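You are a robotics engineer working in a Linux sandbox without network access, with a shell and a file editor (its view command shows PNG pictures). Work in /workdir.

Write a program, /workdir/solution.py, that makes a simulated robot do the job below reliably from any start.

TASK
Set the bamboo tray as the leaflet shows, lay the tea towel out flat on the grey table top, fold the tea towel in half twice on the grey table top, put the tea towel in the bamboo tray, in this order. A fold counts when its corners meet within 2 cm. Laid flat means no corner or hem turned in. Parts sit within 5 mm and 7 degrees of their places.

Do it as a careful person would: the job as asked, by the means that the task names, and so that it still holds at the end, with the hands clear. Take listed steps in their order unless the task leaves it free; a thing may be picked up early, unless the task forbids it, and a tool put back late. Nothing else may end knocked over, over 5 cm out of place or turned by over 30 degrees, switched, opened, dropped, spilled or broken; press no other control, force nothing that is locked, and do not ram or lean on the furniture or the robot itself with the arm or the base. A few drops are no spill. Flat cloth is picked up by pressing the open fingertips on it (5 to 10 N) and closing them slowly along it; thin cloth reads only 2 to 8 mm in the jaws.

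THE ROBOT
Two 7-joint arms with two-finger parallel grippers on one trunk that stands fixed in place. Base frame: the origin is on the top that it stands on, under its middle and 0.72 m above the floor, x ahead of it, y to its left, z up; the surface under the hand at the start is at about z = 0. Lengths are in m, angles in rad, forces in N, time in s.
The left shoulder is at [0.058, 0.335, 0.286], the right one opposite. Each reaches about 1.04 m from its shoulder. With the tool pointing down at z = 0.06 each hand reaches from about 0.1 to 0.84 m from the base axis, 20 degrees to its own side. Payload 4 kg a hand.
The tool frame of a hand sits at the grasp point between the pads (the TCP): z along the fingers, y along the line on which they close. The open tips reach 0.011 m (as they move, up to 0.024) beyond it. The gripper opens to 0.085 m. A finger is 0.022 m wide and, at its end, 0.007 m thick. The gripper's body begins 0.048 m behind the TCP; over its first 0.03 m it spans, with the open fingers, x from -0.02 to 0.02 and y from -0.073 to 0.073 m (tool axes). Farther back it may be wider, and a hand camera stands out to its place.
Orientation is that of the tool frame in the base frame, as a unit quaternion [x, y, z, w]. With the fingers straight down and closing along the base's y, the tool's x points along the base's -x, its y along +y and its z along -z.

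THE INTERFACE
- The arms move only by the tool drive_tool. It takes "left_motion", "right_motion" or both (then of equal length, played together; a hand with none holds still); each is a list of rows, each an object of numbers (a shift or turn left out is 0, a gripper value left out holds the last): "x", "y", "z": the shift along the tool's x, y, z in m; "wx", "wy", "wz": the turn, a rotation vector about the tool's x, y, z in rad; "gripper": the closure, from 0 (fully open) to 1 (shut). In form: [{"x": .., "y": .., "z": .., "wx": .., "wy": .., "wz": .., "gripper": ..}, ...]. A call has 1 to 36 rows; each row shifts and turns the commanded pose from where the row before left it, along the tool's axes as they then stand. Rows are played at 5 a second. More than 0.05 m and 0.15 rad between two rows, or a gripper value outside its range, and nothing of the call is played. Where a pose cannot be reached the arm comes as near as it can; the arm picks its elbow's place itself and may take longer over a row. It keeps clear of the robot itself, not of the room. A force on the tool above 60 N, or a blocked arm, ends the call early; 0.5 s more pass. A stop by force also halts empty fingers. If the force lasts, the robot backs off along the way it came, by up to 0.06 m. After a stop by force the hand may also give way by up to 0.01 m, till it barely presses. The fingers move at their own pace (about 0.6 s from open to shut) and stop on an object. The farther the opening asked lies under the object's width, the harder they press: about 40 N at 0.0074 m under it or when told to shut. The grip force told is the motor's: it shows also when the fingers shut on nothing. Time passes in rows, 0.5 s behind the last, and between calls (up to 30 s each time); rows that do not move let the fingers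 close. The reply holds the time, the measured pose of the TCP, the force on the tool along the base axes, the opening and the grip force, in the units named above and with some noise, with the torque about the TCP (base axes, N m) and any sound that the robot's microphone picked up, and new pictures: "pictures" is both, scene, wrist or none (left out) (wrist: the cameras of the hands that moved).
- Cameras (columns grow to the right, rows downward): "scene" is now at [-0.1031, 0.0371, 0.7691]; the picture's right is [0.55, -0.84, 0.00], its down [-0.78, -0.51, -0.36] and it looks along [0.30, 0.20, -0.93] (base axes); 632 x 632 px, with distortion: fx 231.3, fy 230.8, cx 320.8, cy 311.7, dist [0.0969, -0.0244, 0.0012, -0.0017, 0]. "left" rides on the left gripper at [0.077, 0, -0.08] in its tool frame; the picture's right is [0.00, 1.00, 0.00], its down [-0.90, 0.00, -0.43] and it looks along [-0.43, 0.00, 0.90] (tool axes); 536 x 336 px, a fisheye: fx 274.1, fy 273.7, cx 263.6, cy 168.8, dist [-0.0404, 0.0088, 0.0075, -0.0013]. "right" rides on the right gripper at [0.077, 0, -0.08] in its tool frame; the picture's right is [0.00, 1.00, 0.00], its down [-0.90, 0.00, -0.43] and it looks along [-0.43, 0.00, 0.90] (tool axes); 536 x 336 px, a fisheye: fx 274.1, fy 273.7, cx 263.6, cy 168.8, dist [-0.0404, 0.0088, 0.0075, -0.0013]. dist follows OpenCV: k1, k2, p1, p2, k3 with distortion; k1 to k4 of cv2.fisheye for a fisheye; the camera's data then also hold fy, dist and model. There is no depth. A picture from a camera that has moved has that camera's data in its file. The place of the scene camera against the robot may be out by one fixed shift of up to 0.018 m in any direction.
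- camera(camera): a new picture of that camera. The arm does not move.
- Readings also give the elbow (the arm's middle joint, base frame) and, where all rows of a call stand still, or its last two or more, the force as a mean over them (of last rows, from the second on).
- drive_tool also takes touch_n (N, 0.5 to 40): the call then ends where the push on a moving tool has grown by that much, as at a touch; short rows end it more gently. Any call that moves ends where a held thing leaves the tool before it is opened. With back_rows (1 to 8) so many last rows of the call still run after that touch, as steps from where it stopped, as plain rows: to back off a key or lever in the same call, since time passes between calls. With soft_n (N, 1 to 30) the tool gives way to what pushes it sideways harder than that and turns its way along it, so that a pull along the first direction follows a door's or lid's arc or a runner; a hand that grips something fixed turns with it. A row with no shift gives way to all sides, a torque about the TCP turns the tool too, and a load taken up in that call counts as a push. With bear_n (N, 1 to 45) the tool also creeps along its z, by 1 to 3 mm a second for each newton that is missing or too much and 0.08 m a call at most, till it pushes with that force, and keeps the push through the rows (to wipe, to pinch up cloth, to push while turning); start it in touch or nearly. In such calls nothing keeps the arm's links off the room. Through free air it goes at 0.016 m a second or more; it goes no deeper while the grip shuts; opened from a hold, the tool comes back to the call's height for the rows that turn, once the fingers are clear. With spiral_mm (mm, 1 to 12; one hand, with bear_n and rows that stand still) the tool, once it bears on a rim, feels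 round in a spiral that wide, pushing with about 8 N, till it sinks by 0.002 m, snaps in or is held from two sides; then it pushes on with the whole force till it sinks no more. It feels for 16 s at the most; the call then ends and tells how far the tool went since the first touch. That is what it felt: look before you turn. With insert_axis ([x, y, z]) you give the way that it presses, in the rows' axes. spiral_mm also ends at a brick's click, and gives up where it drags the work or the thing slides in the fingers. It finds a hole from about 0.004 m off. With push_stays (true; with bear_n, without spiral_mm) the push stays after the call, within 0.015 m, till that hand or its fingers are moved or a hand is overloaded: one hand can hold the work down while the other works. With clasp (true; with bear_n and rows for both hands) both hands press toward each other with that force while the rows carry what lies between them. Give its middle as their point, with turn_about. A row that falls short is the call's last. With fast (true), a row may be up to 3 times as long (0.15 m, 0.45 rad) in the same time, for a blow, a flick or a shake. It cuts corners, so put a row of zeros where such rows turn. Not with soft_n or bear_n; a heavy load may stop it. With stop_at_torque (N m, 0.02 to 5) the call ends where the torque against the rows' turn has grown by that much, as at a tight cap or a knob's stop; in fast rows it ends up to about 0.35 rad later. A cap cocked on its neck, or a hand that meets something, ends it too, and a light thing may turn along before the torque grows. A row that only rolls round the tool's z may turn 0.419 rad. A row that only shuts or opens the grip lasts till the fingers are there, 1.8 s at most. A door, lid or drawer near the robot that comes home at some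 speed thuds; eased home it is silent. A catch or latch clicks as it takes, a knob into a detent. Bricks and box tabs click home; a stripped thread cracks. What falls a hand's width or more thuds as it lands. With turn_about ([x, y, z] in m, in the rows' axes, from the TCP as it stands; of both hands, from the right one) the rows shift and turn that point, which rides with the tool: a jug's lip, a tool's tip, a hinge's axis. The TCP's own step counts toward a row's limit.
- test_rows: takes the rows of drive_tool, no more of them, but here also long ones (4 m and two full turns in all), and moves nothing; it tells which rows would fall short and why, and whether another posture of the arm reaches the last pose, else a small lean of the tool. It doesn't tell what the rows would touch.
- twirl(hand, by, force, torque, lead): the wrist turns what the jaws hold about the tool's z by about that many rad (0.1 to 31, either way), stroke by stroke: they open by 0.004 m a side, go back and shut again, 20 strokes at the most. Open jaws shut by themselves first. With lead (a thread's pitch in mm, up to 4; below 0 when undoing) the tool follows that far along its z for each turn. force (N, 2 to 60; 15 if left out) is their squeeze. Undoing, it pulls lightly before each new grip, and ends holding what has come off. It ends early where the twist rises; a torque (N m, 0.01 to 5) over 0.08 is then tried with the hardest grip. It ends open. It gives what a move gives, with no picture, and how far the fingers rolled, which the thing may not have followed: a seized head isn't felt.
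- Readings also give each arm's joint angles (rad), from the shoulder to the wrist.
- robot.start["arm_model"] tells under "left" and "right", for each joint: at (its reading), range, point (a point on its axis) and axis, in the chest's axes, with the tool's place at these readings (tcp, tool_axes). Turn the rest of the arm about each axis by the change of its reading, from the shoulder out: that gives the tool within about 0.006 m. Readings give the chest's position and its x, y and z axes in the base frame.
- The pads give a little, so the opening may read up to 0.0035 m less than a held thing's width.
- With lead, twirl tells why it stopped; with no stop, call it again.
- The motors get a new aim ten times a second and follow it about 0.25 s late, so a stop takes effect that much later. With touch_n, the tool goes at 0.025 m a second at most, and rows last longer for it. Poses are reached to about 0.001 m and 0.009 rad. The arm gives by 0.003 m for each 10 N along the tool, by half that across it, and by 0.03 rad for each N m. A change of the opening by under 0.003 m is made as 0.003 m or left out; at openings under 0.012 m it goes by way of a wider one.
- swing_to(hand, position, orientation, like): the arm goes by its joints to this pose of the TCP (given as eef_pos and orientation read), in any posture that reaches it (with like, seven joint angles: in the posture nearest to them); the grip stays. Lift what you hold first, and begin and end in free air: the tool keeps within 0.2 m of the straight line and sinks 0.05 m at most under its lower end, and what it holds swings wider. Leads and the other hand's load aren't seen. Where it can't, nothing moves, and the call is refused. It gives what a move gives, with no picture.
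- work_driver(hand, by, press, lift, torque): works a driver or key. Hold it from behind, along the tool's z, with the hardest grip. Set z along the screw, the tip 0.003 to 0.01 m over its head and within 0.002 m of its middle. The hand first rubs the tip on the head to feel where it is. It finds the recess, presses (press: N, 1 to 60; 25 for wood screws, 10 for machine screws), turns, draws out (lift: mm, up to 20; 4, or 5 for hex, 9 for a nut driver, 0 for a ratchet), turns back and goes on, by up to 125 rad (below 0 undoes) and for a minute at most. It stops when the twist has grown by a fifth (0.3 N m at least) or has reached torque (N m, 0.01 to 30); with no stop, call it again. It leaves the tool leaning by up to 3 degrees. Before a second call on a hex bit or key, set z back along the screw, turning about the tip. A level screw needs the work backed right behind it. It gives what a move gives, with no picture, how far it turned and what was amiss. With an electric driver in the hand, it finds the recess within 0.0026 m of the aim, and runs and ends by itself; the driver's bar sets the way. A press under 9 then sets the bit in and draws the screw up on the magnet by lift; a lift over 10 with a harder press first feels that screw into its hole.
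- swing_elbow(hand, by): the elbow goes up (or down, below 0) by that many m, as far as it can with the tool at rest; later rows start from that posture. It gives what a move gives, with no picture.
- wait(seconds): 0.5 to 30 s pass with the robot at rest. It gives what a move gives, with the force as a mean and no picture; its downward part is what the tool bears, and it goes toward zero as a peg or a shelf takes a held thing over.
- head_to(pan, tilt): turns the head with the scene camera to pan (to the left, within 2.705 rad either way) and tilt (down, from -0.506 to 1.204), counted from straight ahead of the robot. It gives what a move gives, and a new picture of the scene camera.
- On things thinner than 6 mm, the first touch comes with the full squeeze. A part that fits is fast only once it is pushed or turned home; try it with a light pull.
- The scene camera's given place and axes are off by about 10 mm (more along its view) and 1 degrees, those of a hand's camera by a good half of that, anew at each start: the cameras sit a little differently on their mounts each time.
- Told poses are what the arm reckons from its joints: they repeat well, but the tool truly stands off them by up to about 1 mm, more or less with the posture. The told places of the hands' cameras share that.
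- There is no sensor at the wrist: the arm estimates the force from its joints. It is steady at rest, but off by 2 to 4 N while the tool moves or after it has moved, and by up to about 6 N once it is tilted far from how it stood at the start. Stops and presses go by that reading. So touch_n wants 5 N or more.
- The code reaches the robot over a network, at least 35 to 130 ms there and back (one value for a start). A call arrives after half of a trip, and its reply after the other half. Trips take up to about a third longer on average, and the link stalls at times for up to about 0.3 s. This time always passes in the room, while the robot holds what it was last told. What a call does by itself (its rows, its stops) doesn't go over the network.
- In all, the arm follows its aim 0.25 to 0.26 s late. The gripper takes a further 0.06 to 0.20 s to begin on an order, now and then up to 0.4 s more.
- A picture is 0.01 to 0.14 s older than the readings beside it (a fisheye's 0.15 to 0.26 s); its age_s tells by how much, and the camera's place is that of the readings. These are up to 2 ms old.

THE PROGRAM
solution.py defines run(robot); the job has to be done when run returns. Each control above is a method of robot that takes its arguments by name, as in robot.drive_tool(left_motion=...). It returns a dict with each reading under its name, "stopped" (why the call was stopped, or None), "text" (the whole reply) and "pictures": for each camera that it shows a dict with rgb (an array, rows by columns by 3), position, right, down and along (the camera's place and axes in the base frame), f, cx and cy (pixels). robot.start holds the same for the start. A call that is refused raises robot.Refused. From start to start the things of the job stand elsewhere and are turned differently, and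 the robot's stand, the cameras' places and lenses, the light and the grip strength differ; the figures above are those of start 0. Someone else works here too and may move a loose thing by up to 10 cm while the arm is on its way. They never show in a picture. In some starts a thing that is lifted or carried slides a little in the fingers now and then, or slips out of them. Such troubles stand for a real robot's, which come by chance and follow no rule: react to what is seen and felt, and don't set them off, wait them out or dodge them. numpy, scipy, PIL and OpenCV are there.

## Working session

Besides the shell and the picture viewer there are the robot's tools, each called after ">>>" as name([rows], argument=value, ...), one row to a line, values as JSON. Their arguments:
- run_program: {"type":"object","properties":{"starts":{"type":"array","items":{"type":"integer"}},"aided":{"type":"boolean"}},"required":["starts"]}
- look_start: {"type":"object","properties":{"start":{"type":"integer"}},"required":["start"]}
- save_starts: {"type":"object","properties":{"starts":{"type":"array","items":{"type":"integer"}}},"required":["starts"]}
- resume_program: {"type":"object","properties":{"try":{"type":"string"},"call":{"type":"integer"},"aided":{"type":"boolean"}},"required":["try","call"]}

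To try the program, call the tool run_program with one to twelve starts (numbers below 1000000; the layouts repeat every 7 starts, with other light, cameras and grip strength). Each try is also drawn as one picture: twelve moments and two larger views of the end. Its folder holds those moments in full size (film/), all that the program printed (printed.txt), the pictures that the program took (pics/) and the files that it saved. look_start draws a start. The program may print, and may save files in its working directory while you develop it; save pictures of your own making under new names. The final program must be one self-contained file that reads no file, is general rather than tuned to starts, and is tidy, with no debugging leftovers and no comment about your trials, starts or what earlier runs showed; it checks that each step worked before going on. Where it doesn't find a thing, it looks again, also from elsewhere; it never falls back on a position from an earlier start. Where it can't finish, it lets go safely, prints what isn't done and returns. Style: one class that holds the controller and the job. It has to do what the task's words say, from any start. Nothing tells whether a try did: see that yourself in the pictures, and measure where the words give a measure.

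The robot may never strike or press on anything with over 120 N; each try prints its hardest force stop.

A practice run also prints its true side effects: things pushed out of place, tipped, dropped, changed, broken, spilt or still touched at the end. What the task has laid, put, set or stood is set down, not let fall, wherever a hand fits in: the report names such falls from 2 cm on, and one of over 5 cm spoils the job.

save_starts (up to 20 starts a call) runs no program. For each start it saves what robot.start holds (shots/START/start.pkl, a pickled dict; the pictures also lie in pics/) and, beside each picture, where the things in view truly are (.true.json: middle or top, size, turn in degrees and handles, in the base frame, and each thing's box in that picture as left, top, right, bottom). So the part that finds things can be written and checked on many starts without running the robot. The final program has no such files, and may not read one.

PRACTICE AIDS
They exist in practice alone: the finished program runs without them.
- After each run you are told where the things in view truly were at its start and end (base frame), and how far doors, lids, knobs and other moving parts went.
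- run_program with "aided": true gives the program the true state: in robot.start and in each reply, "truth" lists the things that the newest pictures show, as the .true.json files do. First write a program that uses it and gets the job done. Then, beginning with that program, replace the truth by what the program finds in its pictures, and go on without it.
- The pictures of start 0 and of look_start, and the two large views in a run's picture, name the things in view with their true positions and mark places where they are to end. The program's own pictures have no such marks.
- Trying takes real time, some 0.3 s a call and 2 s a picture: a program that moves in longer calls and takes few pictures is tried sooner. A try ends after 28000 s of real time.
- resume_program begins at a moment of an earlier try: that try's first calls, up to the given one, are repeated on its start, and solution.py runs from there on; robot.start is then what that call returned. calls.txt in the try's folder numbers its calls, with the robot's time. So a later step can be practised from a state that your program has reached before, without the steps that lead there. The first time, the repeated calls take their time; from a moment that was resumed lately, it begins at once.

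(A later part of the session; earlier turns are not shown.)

View /workdir/v/a.png

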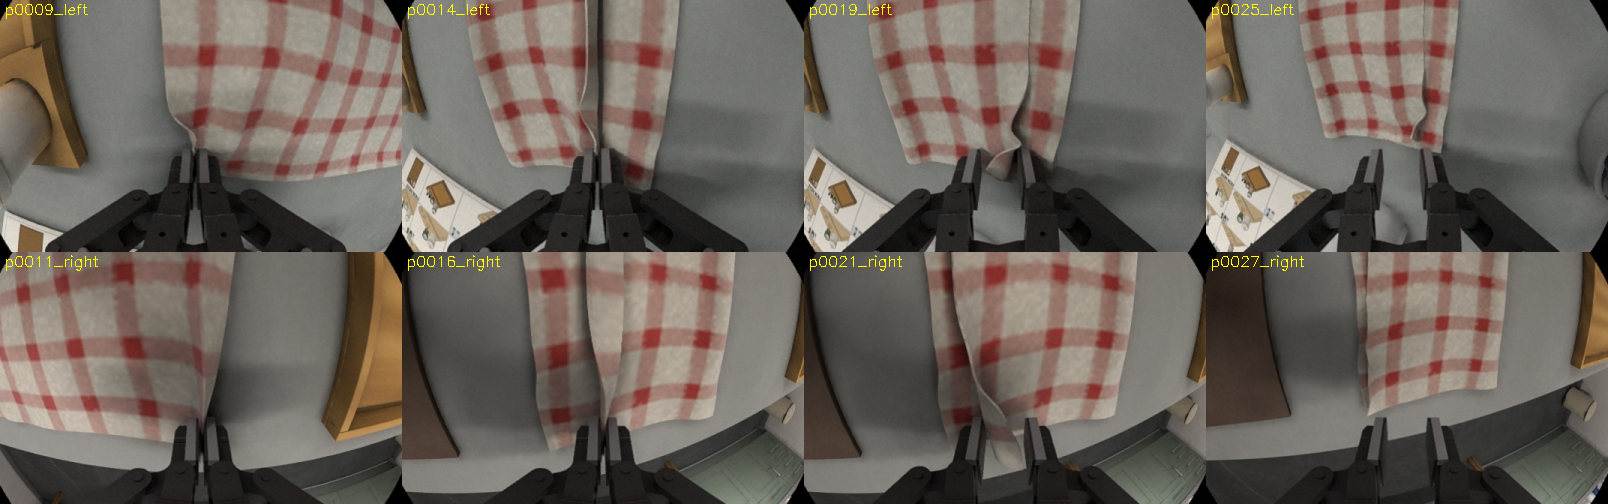

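```bash
cd /workdir; wc -l src/*; cat src/00_head.py src/05_init.py src/10_motion.py src/20_camera.py src/25_table.py
```

```text
   16 src/00_head.py
   41 src/05_init.py
  176 src/10_motion.py
  114 src/20_camera.py
   51 src/25_table.py
   89 src/30_tray.py
  238 src/35_rings.py
   35 src/40_board.py
  104 src/50_cloth.py
  174 src/55_spread.py
  112 src/60_fold.py
   31 src/80_job.py
 1181 total
"""Sets a tea tasting tray as its leaflet shows, then spreads, folds and stows the tea towel.

A pose is [x, y, z, yaw, lean_x, lean_y] in the base frame: the fingers point down, the hand's
camera stands out toward yaw, and the fingertips are tipped along the lean vector (rad).
"""
import cv2
import numpy as np
from scipy import ndimage
from scipy.optimize import least_squares
from scipy.spatial.transform import Rotation

UP = np.array([0.0, 0.0, 1.0])
HANDS = ("left", "right")


class TeaTrayJob:
    WRIST = 0.31

    # The tray in its own axes: half sides, heights, and the wells from the largest to the smallest.
    TRAY = np.array([0.13, 0.16])
    RIM, BLOCK, FLOOR = 0.024, 0.018, 0.006
    WELLS = np.array([[-0.0931, 0.1155], [-0.0143, 0.1155], [0.0534, 0.1155], [0.1063, 0.1155]])
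    WELL_RADII = (0.0288, 0.0208, 0.0167, 0.0116)
    RECESS = np.array([0.0, -0.041])
    BOARD = np.array([0.115, 0.075])

    # The parts in the leaflet's order. A part is known by the circles (rings) that it shows at the
    # height rim; it is gripped with the fingertips depth below its top, and ends with its foot at seat.
    PARTS = {
        "cup": dict(height=0.062, rim=0.062, rings=(0.0283, 0.024), grip=0.055, depth=0.03, well=0, seat=0.006),
        "infuser": dict(height=0.052, rim=0.052, rings=(0.029, 0.0272), grip=0.058, depth=0.013, well=0, seat=0.026,
                        into="cup"),
        "lid": dict(height=0.029, rim=0.011, rings=(0.0293,), grip=0.0156, depth=0.014, well=0, seat=0.071,
                    into="infuser"),
        "bowl": dict(height=0.042, rim=0.042, rings=(0.029, 0.026), grip=0.0565, depth=0.018, well=1, seat=0.006,
                     tint=(-1.0, 2.0, -1.0)),
        "jar": dict(height=0.052, rim=0.051, rings=(0.015,), grip=0.031, depth=0.026, well=2, seat=0.006),
        "timer": dict(height=0.072, rim=0.072, rings=(0.0108,), grip=0.022, depth=0.028, well=3, seat=0.006,
                      tint=(-0.5, 0.0, 0.5)),
    }

    # The towel's stripes cross in a lattice of this pitch and count; maps of it have this pixel.
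    PITCH, LATTICE, PIXEL = 0.04, (9, 7), 0.002
    PINCH, INSET, OVERHANG = 0.038, 0.016, 0.0235
    DEBUG = False

    def __init__(self, robot):
        self.robot = robot
        self.state = robot.start
        self.arms = robot.start["arm_model"]
        self.mounts = {camera: np.zeros(6) for camera in HANDS + ("scene",)}
        self.edge = None
        self.tray = None
        self.loose = {}
        self.placed = []
        self.random = np.random.default_rng(0)

    # ------------------------------------------------------------------ geometry

    @staticmethod
    def wrap(angle):
        return (angle + np.pi) % (2 * np.pi) - np.pi

    @staticmethod
    def heading(angle):
        return np.stack([np.cos(angle), np.sin(angle)], -1)

    @staticmethod
    def bearing(vector):
        return np.arctan2(vector[..., 1], vector[..., 0])

    @staticmethod
    def turned(points, angle):
        c, s = np.cos(angle), np.sin(angle)
        return np.asarray(points, float) @ np.array([[c, s], [-s, c]])

    @staticmethod
    def lifted(points, z):
        points = np.asarray(points, float)
        return np.concatenate([points, np.broadcast_to(z, points.shape[:-1])[..., None]], -1)

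    @staticmethod
    def pose(xy, z, yaw, lean=(0.0, 0.0)):
        return np.array([xy[0], xy[1], z, yaw, lean[0], lean[1]], float)

    @staticmethod
    def raised(pose, by):
        return pose + [0, 0, by, 0, 0, 0]

    @staticmethod
    def tool_axes(pose):
        c, s = np.cos(pose[3]), np.sin(pose[3])
        upright = np.array([[c, s, 0], [s, -c, 0], [0, 0, -1]])
        return Rotation.from_rotvec([pose[5], -pose[4], 0]).as_matrix() @ upright

    @staticmethod
    def tip_reach(width):
        """How far the fingertips stand out beyond the TCP at this opening."""
        return 0.024 - 0.013 * (width / 0.085) ** 2.6

    # ------------------------------------------------------------------ arms

    def here(self, hand):
        axes = Rotation.from_quat(self.state[hand + "_orientation"]).as_matrix()
        lean = axes[:2, 2] / np.sinc(np.arccos(np.clip(-axes[2, 2], -1, 1)) / np.pi)
        upright = Rotation.from_rotvec([-lean[1], lean[0], 0]).as_matrix() @ axes
        return np.r_[self.state[hand + "_eef_pos"], self.bearing(upright[:, 0]), lean]

    def width(self, hand):
        return self.state[hand + "_width"]

    def foot(self, hand):
        """Where the arm stands on the table."""
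        return np.add(self.arms[hand]["point"][0], self.state["chest position"])[:2]

    def outward(self, hand, pose):
        """The bearing of the wrist from the arm's foot."""
        return self.bearing(pose[:2] - self.WRIST * self.tool_axes(pose)[:2, 2] - self.foot(hand))

    def forward_kinematics(self, hand, joints):
        arm = self.arms[hand]
        turn, shift = np.eye(3), np.array(self.state["chest position"], float)
        points, axes = [], []
        for point, axis, rest, angle in zip(arm["point"], arm["axis"], arm["at"], joints):
            points.append(turn @ point + shift)
            axes.append(turn @ axis)
            turn = turn @ cv2.Rodrigues(np.multiply(axis, angle - rest))[0]
            shift = points[-1] - turn @ point
        return turn @ arm["tcp"] + shift, turn @ np.transpose(arm["tool_axes"]), np.array(points), np.array(axes)

    def posture(self, hand, pose):
        """Joint angles that reach the pose with the elbow up, or None."""
        sense, out = self.arms[hand]["axis"][0][2], self.outward(hand, pose)
        joints = np.array([sense * out, 0.6, 0, 1.5, 0, 1.0, sense * self.wrap(pose[3] - out)])
        low, high = np.transpose(self.arms[hand]["range"])
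        wanted = self.tool_axes(pose)
        for _ in range(30):
            tcp, tool, points, axes = self.forward_kinematics(hand, joints)
            error = np.r_[pose[:3] - tcp, 0.3 * Rotation.from_matrix(wanted @ tool.T).as_rotvec()]
            if np.linalg.norm(error) < 1e-3:
                return joints
            jacobian = np.vstack([np.cross(axes, tcp - points).T, 0.3 * axes.T])
            jacobian[:, 2] = 0
            joints += jacobian.T @ np.linalg.solve(jacobian @ jacobian.T + 1e-3 * np.eye(6), error)
            joints = np.clip(joints, low + 0.03, high - 0.03)
        return None

    def reachable(self, hand, pose, level=False):
        """The pose, leaned as little as the arm needs to reach it; if level, both fingertips stay equally high."""
        away = self.heading(self.bearing(pose[:2] - self.foot(hand)))
        if np.linalg.norm(pose[:2] - self.foot(hand)) < 0.35:
            away = -away
        if level:
            away = self.heading(pose[3]) * np.sign(away @ self.heading(pose[3]))
        for lean in np.arange(0, 0.3 if level else 1.1, 0.04):
            leaned = pose + np.r_[0, 0, 0, 0, lean * away]
            if self.posture(hand, leaned) is not None:
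                return leaned
        return pose

    def unwound(self, hand, poses):
        """The present pose and the given ones, with yaws that keep the last joint off its stops."""
        path = [self.here(hand)]
        out = self.outward(hand, path[0])
        joint = self.arms[hand]["axis"][0][2] * self.state[hand + "_joint angles"][6]
        twist = joint + self.wrap(path[0][3] - out - joint)
        for pose in poses:
            new_out = self.outward(hand, pose)
            new_twist = self.wrap(pose[3] - new_out)
            path.append(np.r_[pose[:3], path[-1][3] + new_twist - twist + self.wrap(new_out - out), pose[4:]])
            out, twist = new_out, new_twist

    def drive(self, rows, **options):
        """Plays rows for one hand or both; False if the robot stopped early."""
        for first in range(0, len(next(iter(rows.values()))), 36):
            motion = {hand + "_motion": part[first:first + 36] for hand, part in rows.items()}
            self.state = self.robot.drive_tool(**motion, **options)
            if self.state["stopped"]:
                return False
        return True

    def follow(self, ways, step=0.04, opening=None, **options):
        """Takes each hand in ways through its poses, in step with the other, by at most step a row."""
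        paths = {hand: self.unwound(hand, poses) for hand, poses in ways.items()}
        legs = np.diff(list(paths.values()), axis=1)
        needed = np.maximum(np.linalg.norm(legs[..., :3], axis=-1) / step,
                            np.linalg.norm(legs[..., 3:], axis=-1) / min(0.13, 4 * step))
        counts = np.maximum(1, np.ceil(needed.max(0))).astype(int)
        rows = {}
        for hand, path in paths.items():
            poses = [path[0]]
            for start, end, count in zip(path, path[1:], counts):
                poses.extend(np.linspace(start, end, count + 1)[1:])
            rows[hand] = []
            for start, end in zip(poses, poses[1:]):
                axes = self.tool_axes(start)
                turn = Rotation.from_matrix(axes.T @ self.tool_axes(end)).as_rotvec()
                values = np.r_[axes.T @ (end - start)[:3], turn].tolist()
                rows[hand].append(dict(zip(("x", "y", "z", "wx", "wy", "wz"), values)))
            if opening is not None:
                rows[hand][0]["gripper"] = self.closure(opening)
        return self.drive(rows, **options)

    def move(self, hand, *poses, **options):
        return self.follow({hand: poses}, **options)

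    def miss(self, hand, pose):
        return np.linalg.norm(self.here(hand)[:3] - pose[:3])

    def swing(self, hand, pose):
        """Goes to a pose in free air by the joints, which also brings the elbow up."""
        joints = self.posture(hand, pose)
        if joints is None:
            return False
        try:
            self.state = self.robot.swing_to(
                hand=hand, position=pose[:3].tolist(), like=joints.tolist(),
                orientation=Rotation.from_matrix(self.tool_axes(pose)).as_quat().tolist())
        except self.robot.Refused:
            return False
        return self.miss(hand, pose) < 0.01

    @staticmethod
    def closure(opening):
        return float(np.clip(1 - opening / 0.085, 0, 1))

    def set_opening(self, hands, opening, rows=1):
        """Opens or shuts the fingers, the more slowly the more rows it is spread over."""
        motion = {hand: [{"gripper": self.closure(width)}
                         for width in np.linspace(self.width(hand), opening, rows + 1)[1:]] for hand in hands}
        self.drive(motion)


    # ------------------------------------------------------------------ cameras

    def look(self, camera):
        """A picture taken once the arms have settled."""
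        self.state = self.robot.wait(seconds=0.5)
        view = dict(self.robot.camera(camera=camera)["pictures"][camera], camera=camera)
        if camera in HANDS:
            view.update(pose=self.here(camera), width=self.width(camera))
        return view

    def viewpoint(self, hand, target, distance, yaw):
        """A pose within reach from which the hand's camera has the target in the middle of its free view."""
        away = self.heading(self.bearing(target[:2] - self.foot(hand)))
        if np.linalg.norm(target[:2] - self.foot(hand)) < 0.35:
            away = -away
        for tip in np.arange(0, 1.1, 0.06):
            pose = self.pose(target, 0, yaw, tip * away)
            pose[:3] = target - self.tool_axes(pose) @ [0.05 - 0.25 * distance, 0, distance]
            if self.posture(hand, pose) is not None:
                break
        return pose

    def look_at(self, hand, target, distance, yaw):
        self.move(hand, self.viewpoint(hand, target, distance, yaw))
        return self.look(hand)

    def camera_frame(self, view, mount=None):
        mount = self.mounts[view["camera"]] if mount is None else mount
        axes = np.column_stack([view["right"], view["down"], view["along"]])
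        return view["position"] + axes @ mount[:3], axes @ cv2.Rodrigues(mount[3:])[0]

    def project(self, view, points):
        position, axes = self.camera_frame(view)
        x, y, z = np.moveaxis((points - position) @ axes, -1, 0)
        k = view["dist"]
        if view["model"] == "fisheye":
            radius = np.hypot(x, y) + 1e-9
            angle = np.arctan2(radius, z)
            scale = angle * np.polyval([k[3], k[2], k[1], k[0], 1], angle ** 2) / radius
            a, b, outside = x * scale, y * scale, angle > 1.08
        else:
            x, y = x / np.maximum(z, 0.01), y / np.maximum(z, 0.01)
            square = x * x + y * y
            scale = np.polyval([k[4], k[1], k[0], 1], square)
            a = x * scale + 2 * k[2] * x * y + k[3] * (square + 2 * x * x)
            b = y * scale + 2 * k[3] * x * y + k[2] * (square + 2 * y * y)
            outside = square > 3.5
        pixels = np.stack([view["f"] * a + view["cx"], view["fy"] * b + view["cy"]], -1)
        return np.where(outside[..., None], -99.0, pixels)

    def unhidden(self, view):
        """The picture as floats, blank (NaN) where the camera's own fingers stand in it."""
        picture = view["rgb"].astype(np.float32)
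        if view["camera"] in HANDS:
            gap, tip = view["width"] / 2, self.tip_reach(view["width"])
            links = [(0.0125, gap - 0.001, gap + 0.009, tip + 0.001), (0.0125, gap - 0.001, gap + 0.016, tip - 0.038),
                     (0.021, 0.7 * gap - 0.008, 0.6 * gap + 0.042, -0.042), (0.021, 0, 0.07, -0.056)]
            hidden = np.zeros(picture.shape[:2], np.uint8)
            for side in (-1, 1):
                for pair in zip(links, links[1:]):
                    box = np.array([[x, side * y, z] for half, *ys, z in pair for x in (-half, half) for y in ys])
                    pixels = self.project(view, view["pose"][:3] + box @ self.tool_axes(view["pose"]).T)
                    cv2.fillConvexPoly(hidden, cv2.convexHull(pixels[pixels[:, 0] > -99].astype(np.int32)), 1)
            picture[hidden > 0] = np.nan
        return picture

    def sample(self, view, points):
        """The colours that the picture shows at a two-dimensional array of points; NaN where it shows none."""
        pixels = self.project(view, points).astype(np.float32)
        return cv2.remap(self.unhidden(view), pixels, None, cv2.INTER_LINEAR, borderValue=(np.nan,) * 3)

    @staticmethod
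    def grid(centre, half, pitch):
        """Points round the centre, with x growing along the columns and y along the rows."""
        steps = np.arange(-round(half / pitch), round(half / pitch) + 1) * pitch
        return np.stack(np.meshgrid(steps, steps), -1) + centre[:2]

    @staticmethod
    def brightness(colours):
        return colours.mean(-1) / (np.nansum(colours) / (np.isfinite(colours).sum() + 1) + 1)

    @staticmethod
    def warmth(colours):
        return (colours[..., 0] - colours[..., 2]) / (colours.sum(-1) + 20)

    def edge_points(self, view, shade, points, normals, reach):
        """Where the shade rises most steeply along each normal, and whether that is a clear edge."""
        steps = np.linspace(-reach, reach, 41)
        normals = self.lifted(normals, 0)
        profiles = shade(self.sample(view, points[:, None] + steps[:, None] * normals[:, None]))
        slopes = ndimage.gaussian_filter1d(profiles, max(1, 0.016 / reach), axis=1, order=1, mode="nearest")
        seen = np.isfinite(slopes).all(1)
        slopes = np.nan_to_num(slopes)
        best = slopes[:, 1:-1].argmax(1) + 1
        before, peak, after = (slopes[np.arange(len(points)), best + k] for k in (-1, 0, 1))
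        shifts = steps[best] + np.clip((before - after) / (2 * (before - 2 * peak + after) - 1e-9), -1, 1) * reach / 20
        return points + shifts[:, None] * normals, seen & (peak > 0.001) & (peak > before) & (peak > after)

    @staticmethod
    def outlines(mask):
        return cv2.findContours(mask.astype(np.uint8), cv2.RETR_EXTERNAL, cv2.CHAIN_APPROX_NONE)[0]

    def best_rectangle(self, mask, points, size):
        """Middle and turn (x, y, yaw) of the patch in the mask that is a rectangle of these half sides, or None."""
        best, least = None, 0.022
        for outline in self.outlines(ndimage.binary_opening(mask, iterations=2)):
            corners = points[outline[:, 0, 1], outline[:, 0, 0]].astype(np.float32)
            middle, sides, turn = cv2.minAreaRect(corners)
            for halves, quarter in ((sides, 0), (sides[::-1], 90)):
                error = np.abs(np.divide(halves, 2) - size).max()
                if error < least and cv2.contourArea(corners) > 0.55 * sides[0] * sides[1]:
                    best, least = np.r_[middle, np.radians(turn + quarter)], error
        return best

    # ------------------------------------------------------------------ the table

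    def spot(self, along, inward):
        """The point so far along the table's free edge, counted from the robot, and so far in from that edge."""
        return self.turned(np.stack([along, np.add(inward, self.edge[1])], -1), self.edge[0])

    def on_table(self, points):
        """The inverse of spot."""
        return self.turned(np.asarray(points)[..., :2], -self.edge[0]) - [0, self.edge[1]]

    def over(self, along, inward, z, yaw=0.0, lean=0.0, toward=0.0):
        """A pose given on the table, with its angles in degrees from the free edge's direction."""
        yaw, toward = self.edge[0] + np.radians([yaw, toward])
        return self.pose(self.spot(along, inward), z, yaw, np.radians(lean) * self.heading(toward))

    def spot_edge(self, view):
        """Finds the table's free edge roughly: the longest straight step to the dark floor, on the robot's right."""
        points = self.grid(np.array([0.45, 0.0]), 0.6, 0.005)
        shade = self.brightness(self.sample(view, self.lifted(points, 0)))
        slopes = np.nan_to_num(np.stack([ndimage.gaussian_filter(shade, 1, order=o) for o in ((0, 1), (1, 0))], -1))
        lines = []
        for angle in np.radians(np.arange(0, 90, 0.5)):
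            inward = self.heading(angle + np.pi / 2)
            votes, bounds = np.histogram(points @ inward, 50, (-0.7, -0.2), weights=np.tanh(10 * slopes @ inward))
            lines.append((votes.max(), angle, bounds[votes.argmax()] + 0.005))
        self.edge = np.array(max(lines)[1:])
        return max(lines)[0] > 100

    def fit_edge(self, views):
        """Measures the free edge closely; False if it doesn't show as a straight line."""
        along = np.arange(0.1, 0.7, 0.01)
        normals = np.tile(self.heading(self.edge[0] + np.pi / 2), (len(along), 1))
        for reach in (0.06, 0.008):
            points = self.lifted(self.spot(along, 0 * along), 0)
            edges = [self.edge_points(view, self.brightness, points, normals, reach) for view in views]
            found = np.vstack([places[clear, :2] for places, clear in edges])
            if len(found) < 20:
                return False
            fit = least_squares(lambda edge: found @ self.heading(edge[0] + np.pi / 2) - edge[1], self.edge,
                                loss="cauchy", f_scale=reach / 8)
            self.edge = fit.x
        return np.median(np.abs(fit.fun)) < 0.002

    def table_colour(self, view):
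        """The colour that the grey table top has in this picture."""
        along, inward = np.meshgrid(np.arange(-0.1, 0.95, 0.01), np.arange(0.01, 0.46, 0.01))
        colours = self.sample(view, self.lifted(self.spot(along, inward), 0)).reshape(-1, 3)
        colours = colours[np.isfinite(colours).all(1)]
        warmth = self.warmth(colours)
        return np.median(colours[warmth <= np.percentile(warmth, 25) + 0.01], axis=0)
```

```bash
cd /workdir; cat src/50_cloth.py src/55_spread.py
```

```text
    # ------------------------------------------------------------------ seeing the towel

    def towel_map(self, views, centre, half):
        """The table round the centre from above: its points, their redness and their brightness."""
        points = self.grid(centre, half, self.PIXEL)
        colours = np.nan
        for view in views:
            seen = np.log((self.sample(view, self.lifted(points, 0.003)) + 10) / (self.table_colour(view) + 10))
            colours = np.where(np.isnan(colours), seen, colours)
        red = ndimage.gaussian_filter(np.minimum(colours @ [1, -2.5, 1.5], colours @ [1, -1, 0]), 0.8)
        smooth = ndimage.gaussian_filter(np.nan_to_num(red), 1)
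        peaks = (smooth == ndimage.maximum_filter(smooth, 9)) & (smooth > 0.3)
        if peaks.sum() < 3:
            return None
        level = np.percentile(red[peaks & np.isfinite(red)], 70)
        weights = np.maximum(smooth - 0.45 * level, 0)
        sums = [ndimage.uniform_filter(weights * part, 7) for part in (points[..., 0], points[..., 1], 1)]
        peaks &= smooth > 0.55 * level
        towel = dict(points=points, red=red, light=colours[..., 0],
                     dots=np.column_stack([part[peaks] / sums[2][peaks] for part in sums[:2]]))
        self.trace_stripes(towel)
        return towel

    def map_values(self, towel, layer, points):
        columns, rows = np.moveaxis((points - towel["points"][0, 0]) / self.PIXEL, -1, 0)
        return ndimage.map_coordinates(towel[layer], [rows, columns], order=1, cval=np.nan)

    def trace_stripes(self, towel):
        """Adds to the map the four stripes of each crossing, which of them end at a hem, and the towel's area."""
        dots, radii = towel["dots"], np.arange(0.0, 0.062, 0.001)
        fan = self.heading(np.radians(np.arange(0, 360, 4)))
        rays = self.map_values(towel, "red", dots[:, None, None] + fan[:, None] * radii[:, None])
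        lines = np.nan_to_num(rays[..., 10:30]).clip(0, 0.2).sum(-1).reshape(-1, 2, 45).sum(1)
        first = lines.argmax(1)
        across = first[:, None] + np.arange(16, 30)
        second = first + 16 + np.take_along_axis(lines, across % 45, 1).argmax(1)
        picks = np.column_stack([first, second, first + 45, second + 45]) % 90
        ways, rays = fan[picks], np.take_along_axis(rays, picks[..., None], 1)
        limit = max(0.03, 0.5 * np.percentile(np.nan_to_num(rays[..., 20]), 65))
        lengths = radii[np.argmax(~(rays > limit) | (radii == radii[-1]), -1)]

        ends = dots[:, None] + ways * lengths[..., None]
        patch = self.grid(np.zeros(2), 0.008, 0.004).reshape(-1, 2)
        beyond = self.map_values(towel, "red", (ends + 0.016 * ways)[:, :, None] + patch).max(-1)
        free = (lengths > 0.01) & (lengths < 0.032) & (beyond < 1.2 * limit)
        hems = np.zeros_like(free)
        for dot, arm in np.argwhere(free):
            offsets = dots - dots[dot]
            beside = (np.abs(np.linalg.norm(offsets, axis=1) - self.PITCH) < 0.009) & \
                     (np.abs(offsets @ ways[dot, arm]) < 0.016)
            alike = free & (ways @ ways[dot, arm] > 0.85) & (np.abs(lengths - lengths[dot, arm]) < 0.007)
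            hems[dot, arm] = alike[beside].any()

        near = np.linalg.norm(towel["points"][:, :, None] - dots, axis=-1).min(-1) < 0.06
        stripes = ndimage.binary_opening(near & (towel["red"] > limit))
        apart = ndimage.distance_transform_edt(~stripes) * self.PIXEL > 0.025
        area = ndimage.binary_fill_holes(ndimage.distance_transform_edt(~apart) * self.PIXEL > 0.025)
        towel.update(ways=ways, lengths=lengths, hems=hems, stripes=stripes, area=area)

    def hem_points(self, towel, inset):
        """For each crossing next to a hem: a point so far in from its hems, and their outward directions."""
        border = towel["hems"].any(1)
        ways = towel["ways"] * towel["hems"][..., None]
        return (towel["dots"] + (ways * (towel["lengths"] - inset)[..., None]).sum(1))[border], ways[border]

    def rim_points(self, towel):
        """Points a little inside the towel's outline."""
        outline = max(self.outlines(ndimage.binary_erosion(towel["area"], iterations=2)), key=len, default=None)
        return np.zeros((0, 2)) if outline is None else towel["points"][outline[::8, 0, 1], outline[::8, 0, 0]]

    def is_flat(self, towel):
        """Whether all crossings show in their lattice, and all stripes run out to the hems."""
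        _, sides, _ = cv2.minAreaRect(towel["dots"].astype(np.float32))
        spread = np.abs(np.sort(sides)[::-1] - self.PITCH * np.subtract(self.LATTICE, 1)).max()
        self.note('flat',len(towel['dots']),spread,towel['hems'].sum())
        return len(towel["dots"]) == np.prod(self.LATTICE) and spread < 0.025

    def towel_axes(self, towel):
        """Unit vectors along the stripes: the first near the table edge's direction, the second pointing inward."""
        turns = np.exp(4j * (self.bearing(towel["ways"]) - self.edge[0]))
        return self.heading(self.edge[0] + np.angle(turns.sum()) / 4 + np.array([0, np.pi / 2]))

    def margins(self, towel):
        """How far the hems lie beyond the outer crossings: for each of the towel's axes, backward and forward."""
        margins = []
        for axis in self.towel_axes(towel):
            for way in (-axis, axis):
                outer = towel["dots"] @ way > np.max(towel["dots"] @ way) - 0.025
                margins.append(np.median(towel["lengths"][outer, np.argmax(towel["ways"][outer] @ way, 1)]))
        return np.reshape(margins, (2, 2))

    def towel_corners(self, towel, margins):
        """The corners of the top layer, indexed by the low (0) or high (1) end of each of the towel's axes."""
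        axes, corners = self.towel_axes(towel), np.zeros((2, 2, 2))
        for ends in np.ndindex(2, 2):
            ways = axes * (2 * np.array(ends) - 1)[:, None]
            corners[ends] = towel["dots"][np.argmax(towel["dots"] @ ways.sum(0))] + margins[(0, 1), ends] @ ways
        return corners

    def towel_bounds(self, towel):
        """The towel's axes, and the least and the greatest coordinates along them that any layer reaches."""
        axes = self.towel_axes(towel)
        return axes, *np.percentile(towel["points"][towel["stripes"]] @ axes.T, (0.2, 99.8), axis=0)

    # ------------------------------------------------------------------ spreading the towel

    def park(self, *hands):
        """Takes the hands up and out of the way."""
        spots = {"left": self.over(0.68, 0.34, 0.33), "right": self.over(0.0, -0.15, 0.3, -45)}
        ways = {}
        for hand in hands:
            pose = self.here(hand)
            ways[hand] = [self.reachable(hand, self.pose(pose, max(pose[2], 0.2), pose[3], pose[4:])), spots[hand]]
        self.follow(ways, opening=0.085)
        for hand in hands:
            if abs(self.state[hand + "_joint angles"][2]) > 0.9:
                self.swing(hand, spots[hand])

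    def see_towel(self):
        """The map of the free part of the table, or None if the towel doesn't show there."""
        middle = self.spot(0.31, 0.2)
        self.rise("right", 0.15)
        self.move("right", self.viewpoint("right", self.lifted(middle, 0), 0.36, self.edge[0]), opening=0.085)
        return self.towel_map([self.look("right")], middle, 0.34)

    def can_pinch(self, hand, point, yaw):
        pose = self.reachable(hand, self.pose(point, 0.024, yaw), level=True)
        return self.posture(hand, pose) is not None and self.clearance(self.hand_points(pose, 0.04)) > 0.006

    def pinch(self, poses):
        """Presses the open fingertips on the cloth and closes them slowly along it; False if a hand has none."""
        def at(*heights):
            return {hand: [self.reachable(hand, self.pose(pose, z, pose[3]), level=z < 0.1) for z in heights]
                    for hand, pose in poses.items()}

        self.follow(at(0.2, 0.07, 0.038), opening=self.PINCH)
        self.follow(at(0.027), step=0.004, touch_n=5)
        closing = [{"gripper": self.closure(width)} for width in np.linspace(self.PINCH, 0, 5)[1:]]
        self.drive({hand: [{}] * 3 + closing + [{}] for hand in poses}, bear_n=8)
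        if all(self.has_cloth(hand) for hand in poses):
            return True
        self.let_go(list(poses))
        return False

    def has_cloth(self, hand):
        return 0.0012 < self.width(hand) < 0.03

    def let_go(self, hands, opening=0.04):
        """Opens the fingers a little and draws them back along their length."""
        self.set_opening(hands, opening, rows=2)
        self.follow({hand: [self.here(hand) - np.r_[0.05 * self.tool_axes(self.here(hand))[:, 2], 0, 0, 0]]
                     for hand in hands}, step=0.02)

    def trail(self, hand):
        """Lays the towel that hangs from one hand across the free table, so that it trails behind the hand."""
        pose = self.here(hand)
        way = [self.pose(pose, max(pose[2], 0.3), pose[3], pose[4:]), self.over(0.15, 0.02, 0.41, 45),
               self.over(0.18, 0.05, 0.36, 45), self.over(0.31, 0.21, 0.2, 45), self.over(0.42, 0.36, 0.036, 45)]
        self.move(hand, *(self.reachable(hand, pose) for pose in way), step=0.03)
        self.let_go([hand])

    def fetch_towel(self):
        """Finds the towel anywhere on the table, and brings it by one corner high over the tray to the free table."""
        self.park("right")
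        self.rise("left", 0.25)
        for along, inward in ((0.89, 0.4), (0.85, 0.15), (0.6, 0.25), (0.85, 0.6), (0.3, 0.3), (0.1, 0.3)):
            target = self.spot(along, inward)
            towel = self.towel_map([self.look_at("left", self.lifted(target, 0), 0.27, self.edge[0])], target, 0.3)
            if towel is not None and len(towel["dots"]) > 5:
                break
        else:
            raise RuntimeError("the tea towel was not found")
        points, ways = self.hem_points(towel, 0.018)
        middle, grips = towel["dots"].mean(0), []
        for point, outward in zip(points, ways):
            grips += [(np.abs(outward).sum(), point, self.bearing(way) + np.pi / 2) for way in outward if way.any()]
        grips += [(np.linalg.norm(point - middle), point, self.bearing(point - middle)) for point in self.rim_points(towel)]
        for _, point, yaw in sorted(grips, key=lambda grip: -grip[0]):
            outward = self.bearing(point - self.foot("left"))
            yaw = outward + self.wrap(2 * (yaw - outward - 0.5)) / 2 + 0.5
            if self.can_pinch("left", point, yaw):
                break
        else:
            raise RuntimeError("the tea towel lies out of reach")
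        if self.pinch({"left": self.pose(point, 0, yaw)}):
            along, inward = self.on_table(middle)
            way = [self.pose(point, 0.1, yaw), self.pose((point + middle) / 2, 0.3, yaw - 0.5),
                   self.over(along - 0.02, inward - 0.05, 0.48, 30), self.over(along - 0.07, 0.18, 0.49),
                   self.over(0.4, 0.11, 0.49)]
            self.move("left", *(self.reachable("left", pose) for pose in way))
            self.trail("left")
        self.park("left")

    def pair(self, middle, z, direction, span, skew):
        """Poses for both hands on a line through the middle, the left one toward the direction, cameras inward."""
        half = span / 2 * self.heading(direction)
        return {"left": self.reachable("left", self.pose(middle + half, z, direction + np.pi + skew)),
                "right": self.reachable("right", self.pose(middle - half, z, direction + skew))}

    def follow_pairs(self, *pairs, **options):
        return self.follow({hand: [pair[hand] for pair in pairs] for hand in HANDS}, **options)

    def choose_grips(self, towel, chance):
        """The middle, direction, span and skew of the two grips that promise to open the towel best, or None."""
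        points, ways = self.hem_points(towel, 0.015)
        rim = self.rim_points(towel)
        points, ways = np.vstack([points, rim]), np.vstack([ways, np.zeros((len(rim), 4, 2))])
        along, inward = self.on_table(points).T
        usable = (along > 0.07) & (along < 0.5) & (inward > 0.004) & (inward < 0.44)
        points, ways = points[usable], ways[usable]
        corners = ways.any(-1).sum(1) > 1
        options = []
        for first, second in zip(*np.triu_indices(len(points), 1)):
            line = points[first] - points[second]
            span, direction = np.linalg.norm(line), self.bearing(line)
            sideways = ways[[first, second]] @ self.heading(direction + np.pi / 2)
            one_hem = max(sideways.max(1).min(), -sideways.min(1).max()) > 0.8
            score = span + ((0, 0.08), (0.1, 0.35), (0.4, 0.7))[corners[[first, second]].sum()][int(one_hem)]
            if span > 0.15:
                direction = self.edge[0] + np.pi / 4 + self.wrap(2 * (direction - self.edge[0] - np.pi / 4)) / 2
                options.append((score + chance * self.random.random(), (points[first] + points[second]) / 2, direction, span))
        for score, middle, direction, span in sorted(options, key=lambda option: -option[0])[:60]:
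            skew = 0.45 * (span < 0.225)
            if all(self.can_pinch(hand, pose[:2], pose[3])
                   for hand, pose in self.pair(middle, 0.024, direction, span, skew).items()):
                self.note('grips',score,self.on_table(middle),np.degrees(direction-self.edge[0]),span)
                return middle, direction, span, skew
        return None

    def lay_out(self, middle, direction, span, skew):
        """Lifts the towel with both hands, pulls it taut between them and lays it down behind them."""
        if not self.pinch(self.pair(middle, 0.024, direction, span, skew)):
            return
        centre, slant = self.spot(0.3, 0.18), self.edge[0] + np.pi / 4
        held = self.follow_pairs(self.pair(middle, 0.12, direction, span, skew),
                                 self.pair((middle + centre) / 2, 0.28, (direction + slant) / 2, span, skew),
                                 self.pair(centre, 0.4, slant, span, skew))
        self.follow_pairs(self.pair(centre, 0.4, slant, 0.44, skew), step=0.002, touch_n=5)
        span = np.linalg.norm(self.here("left")[:2] - self.here("right")[:2]) - 0.006
        self.note('span',span,self.width('left'),self.width('right'))
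        holders = [hand for hand in HANDS if self.has_cloth(hand)]
        if len(holders) == 2:
            if span > 0.285:
                inward = 0.357 - span / 2
                start, end, direction, drop = self.spot(0.125, inward), self.spot(0.42, inward), np.pi / 2, 0.27
            else:
                start, end, direction, drop = self.spot(0.3, -0.02), self.spot(0.3, 0.365), 0, 0.35
            way = [(0, drop + 0.04), (0.1, drop + 0.01), (0.3, 0.85 * drop), (0.7, 0.4 * drop), (1, 0.034)]
            self.follow_pairs(*(self.pair(start + part * (end - start), z, self.edge[0] + direction, span, skew)
                                for part, z in way), step=0.03)
            holders = [hand for hand in HANDS if self.has_cloth(hand)]
        if len(holders) == 1:
            self.park(*set(HANDS) - set(holders))
            self.trail(holders[0])
        else:
            self.let_go(HANDS)

    def lies_ready(self, towel):
        """Whether the flat towel lies on the free table, with its long sides across the table's edge."""
        along, inward = self.on_table(self.towel_corners(towel, self.margins(towel))).T
        self.note('ready',along,inward)
        return 0.11 < along.min() < along.max() < 0.455 and 0.0 < inward.min() < inward.max() < 0.42 \
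            and np.ptp(inward) > np.ptp(along) + 0.04

    def spread_towel(self):
        """Picks the towel up and lays it down till it lies flat; gives its map."""
        for attempt in range(10):
            self.park("left")
            towel = self.see_towel()
            if towel is not None and self.is_flat(towel) and self.lies_ready(towel):
                return towel
            grips = None if towel is None else self.choose_grips(towel, 0.02 * attempt)
            if grips is None:
                self.fetch_towel()
            else:
                self.lay_out(*grips)
        raise RuntimeError("the tea towel could not be laid flat")
```

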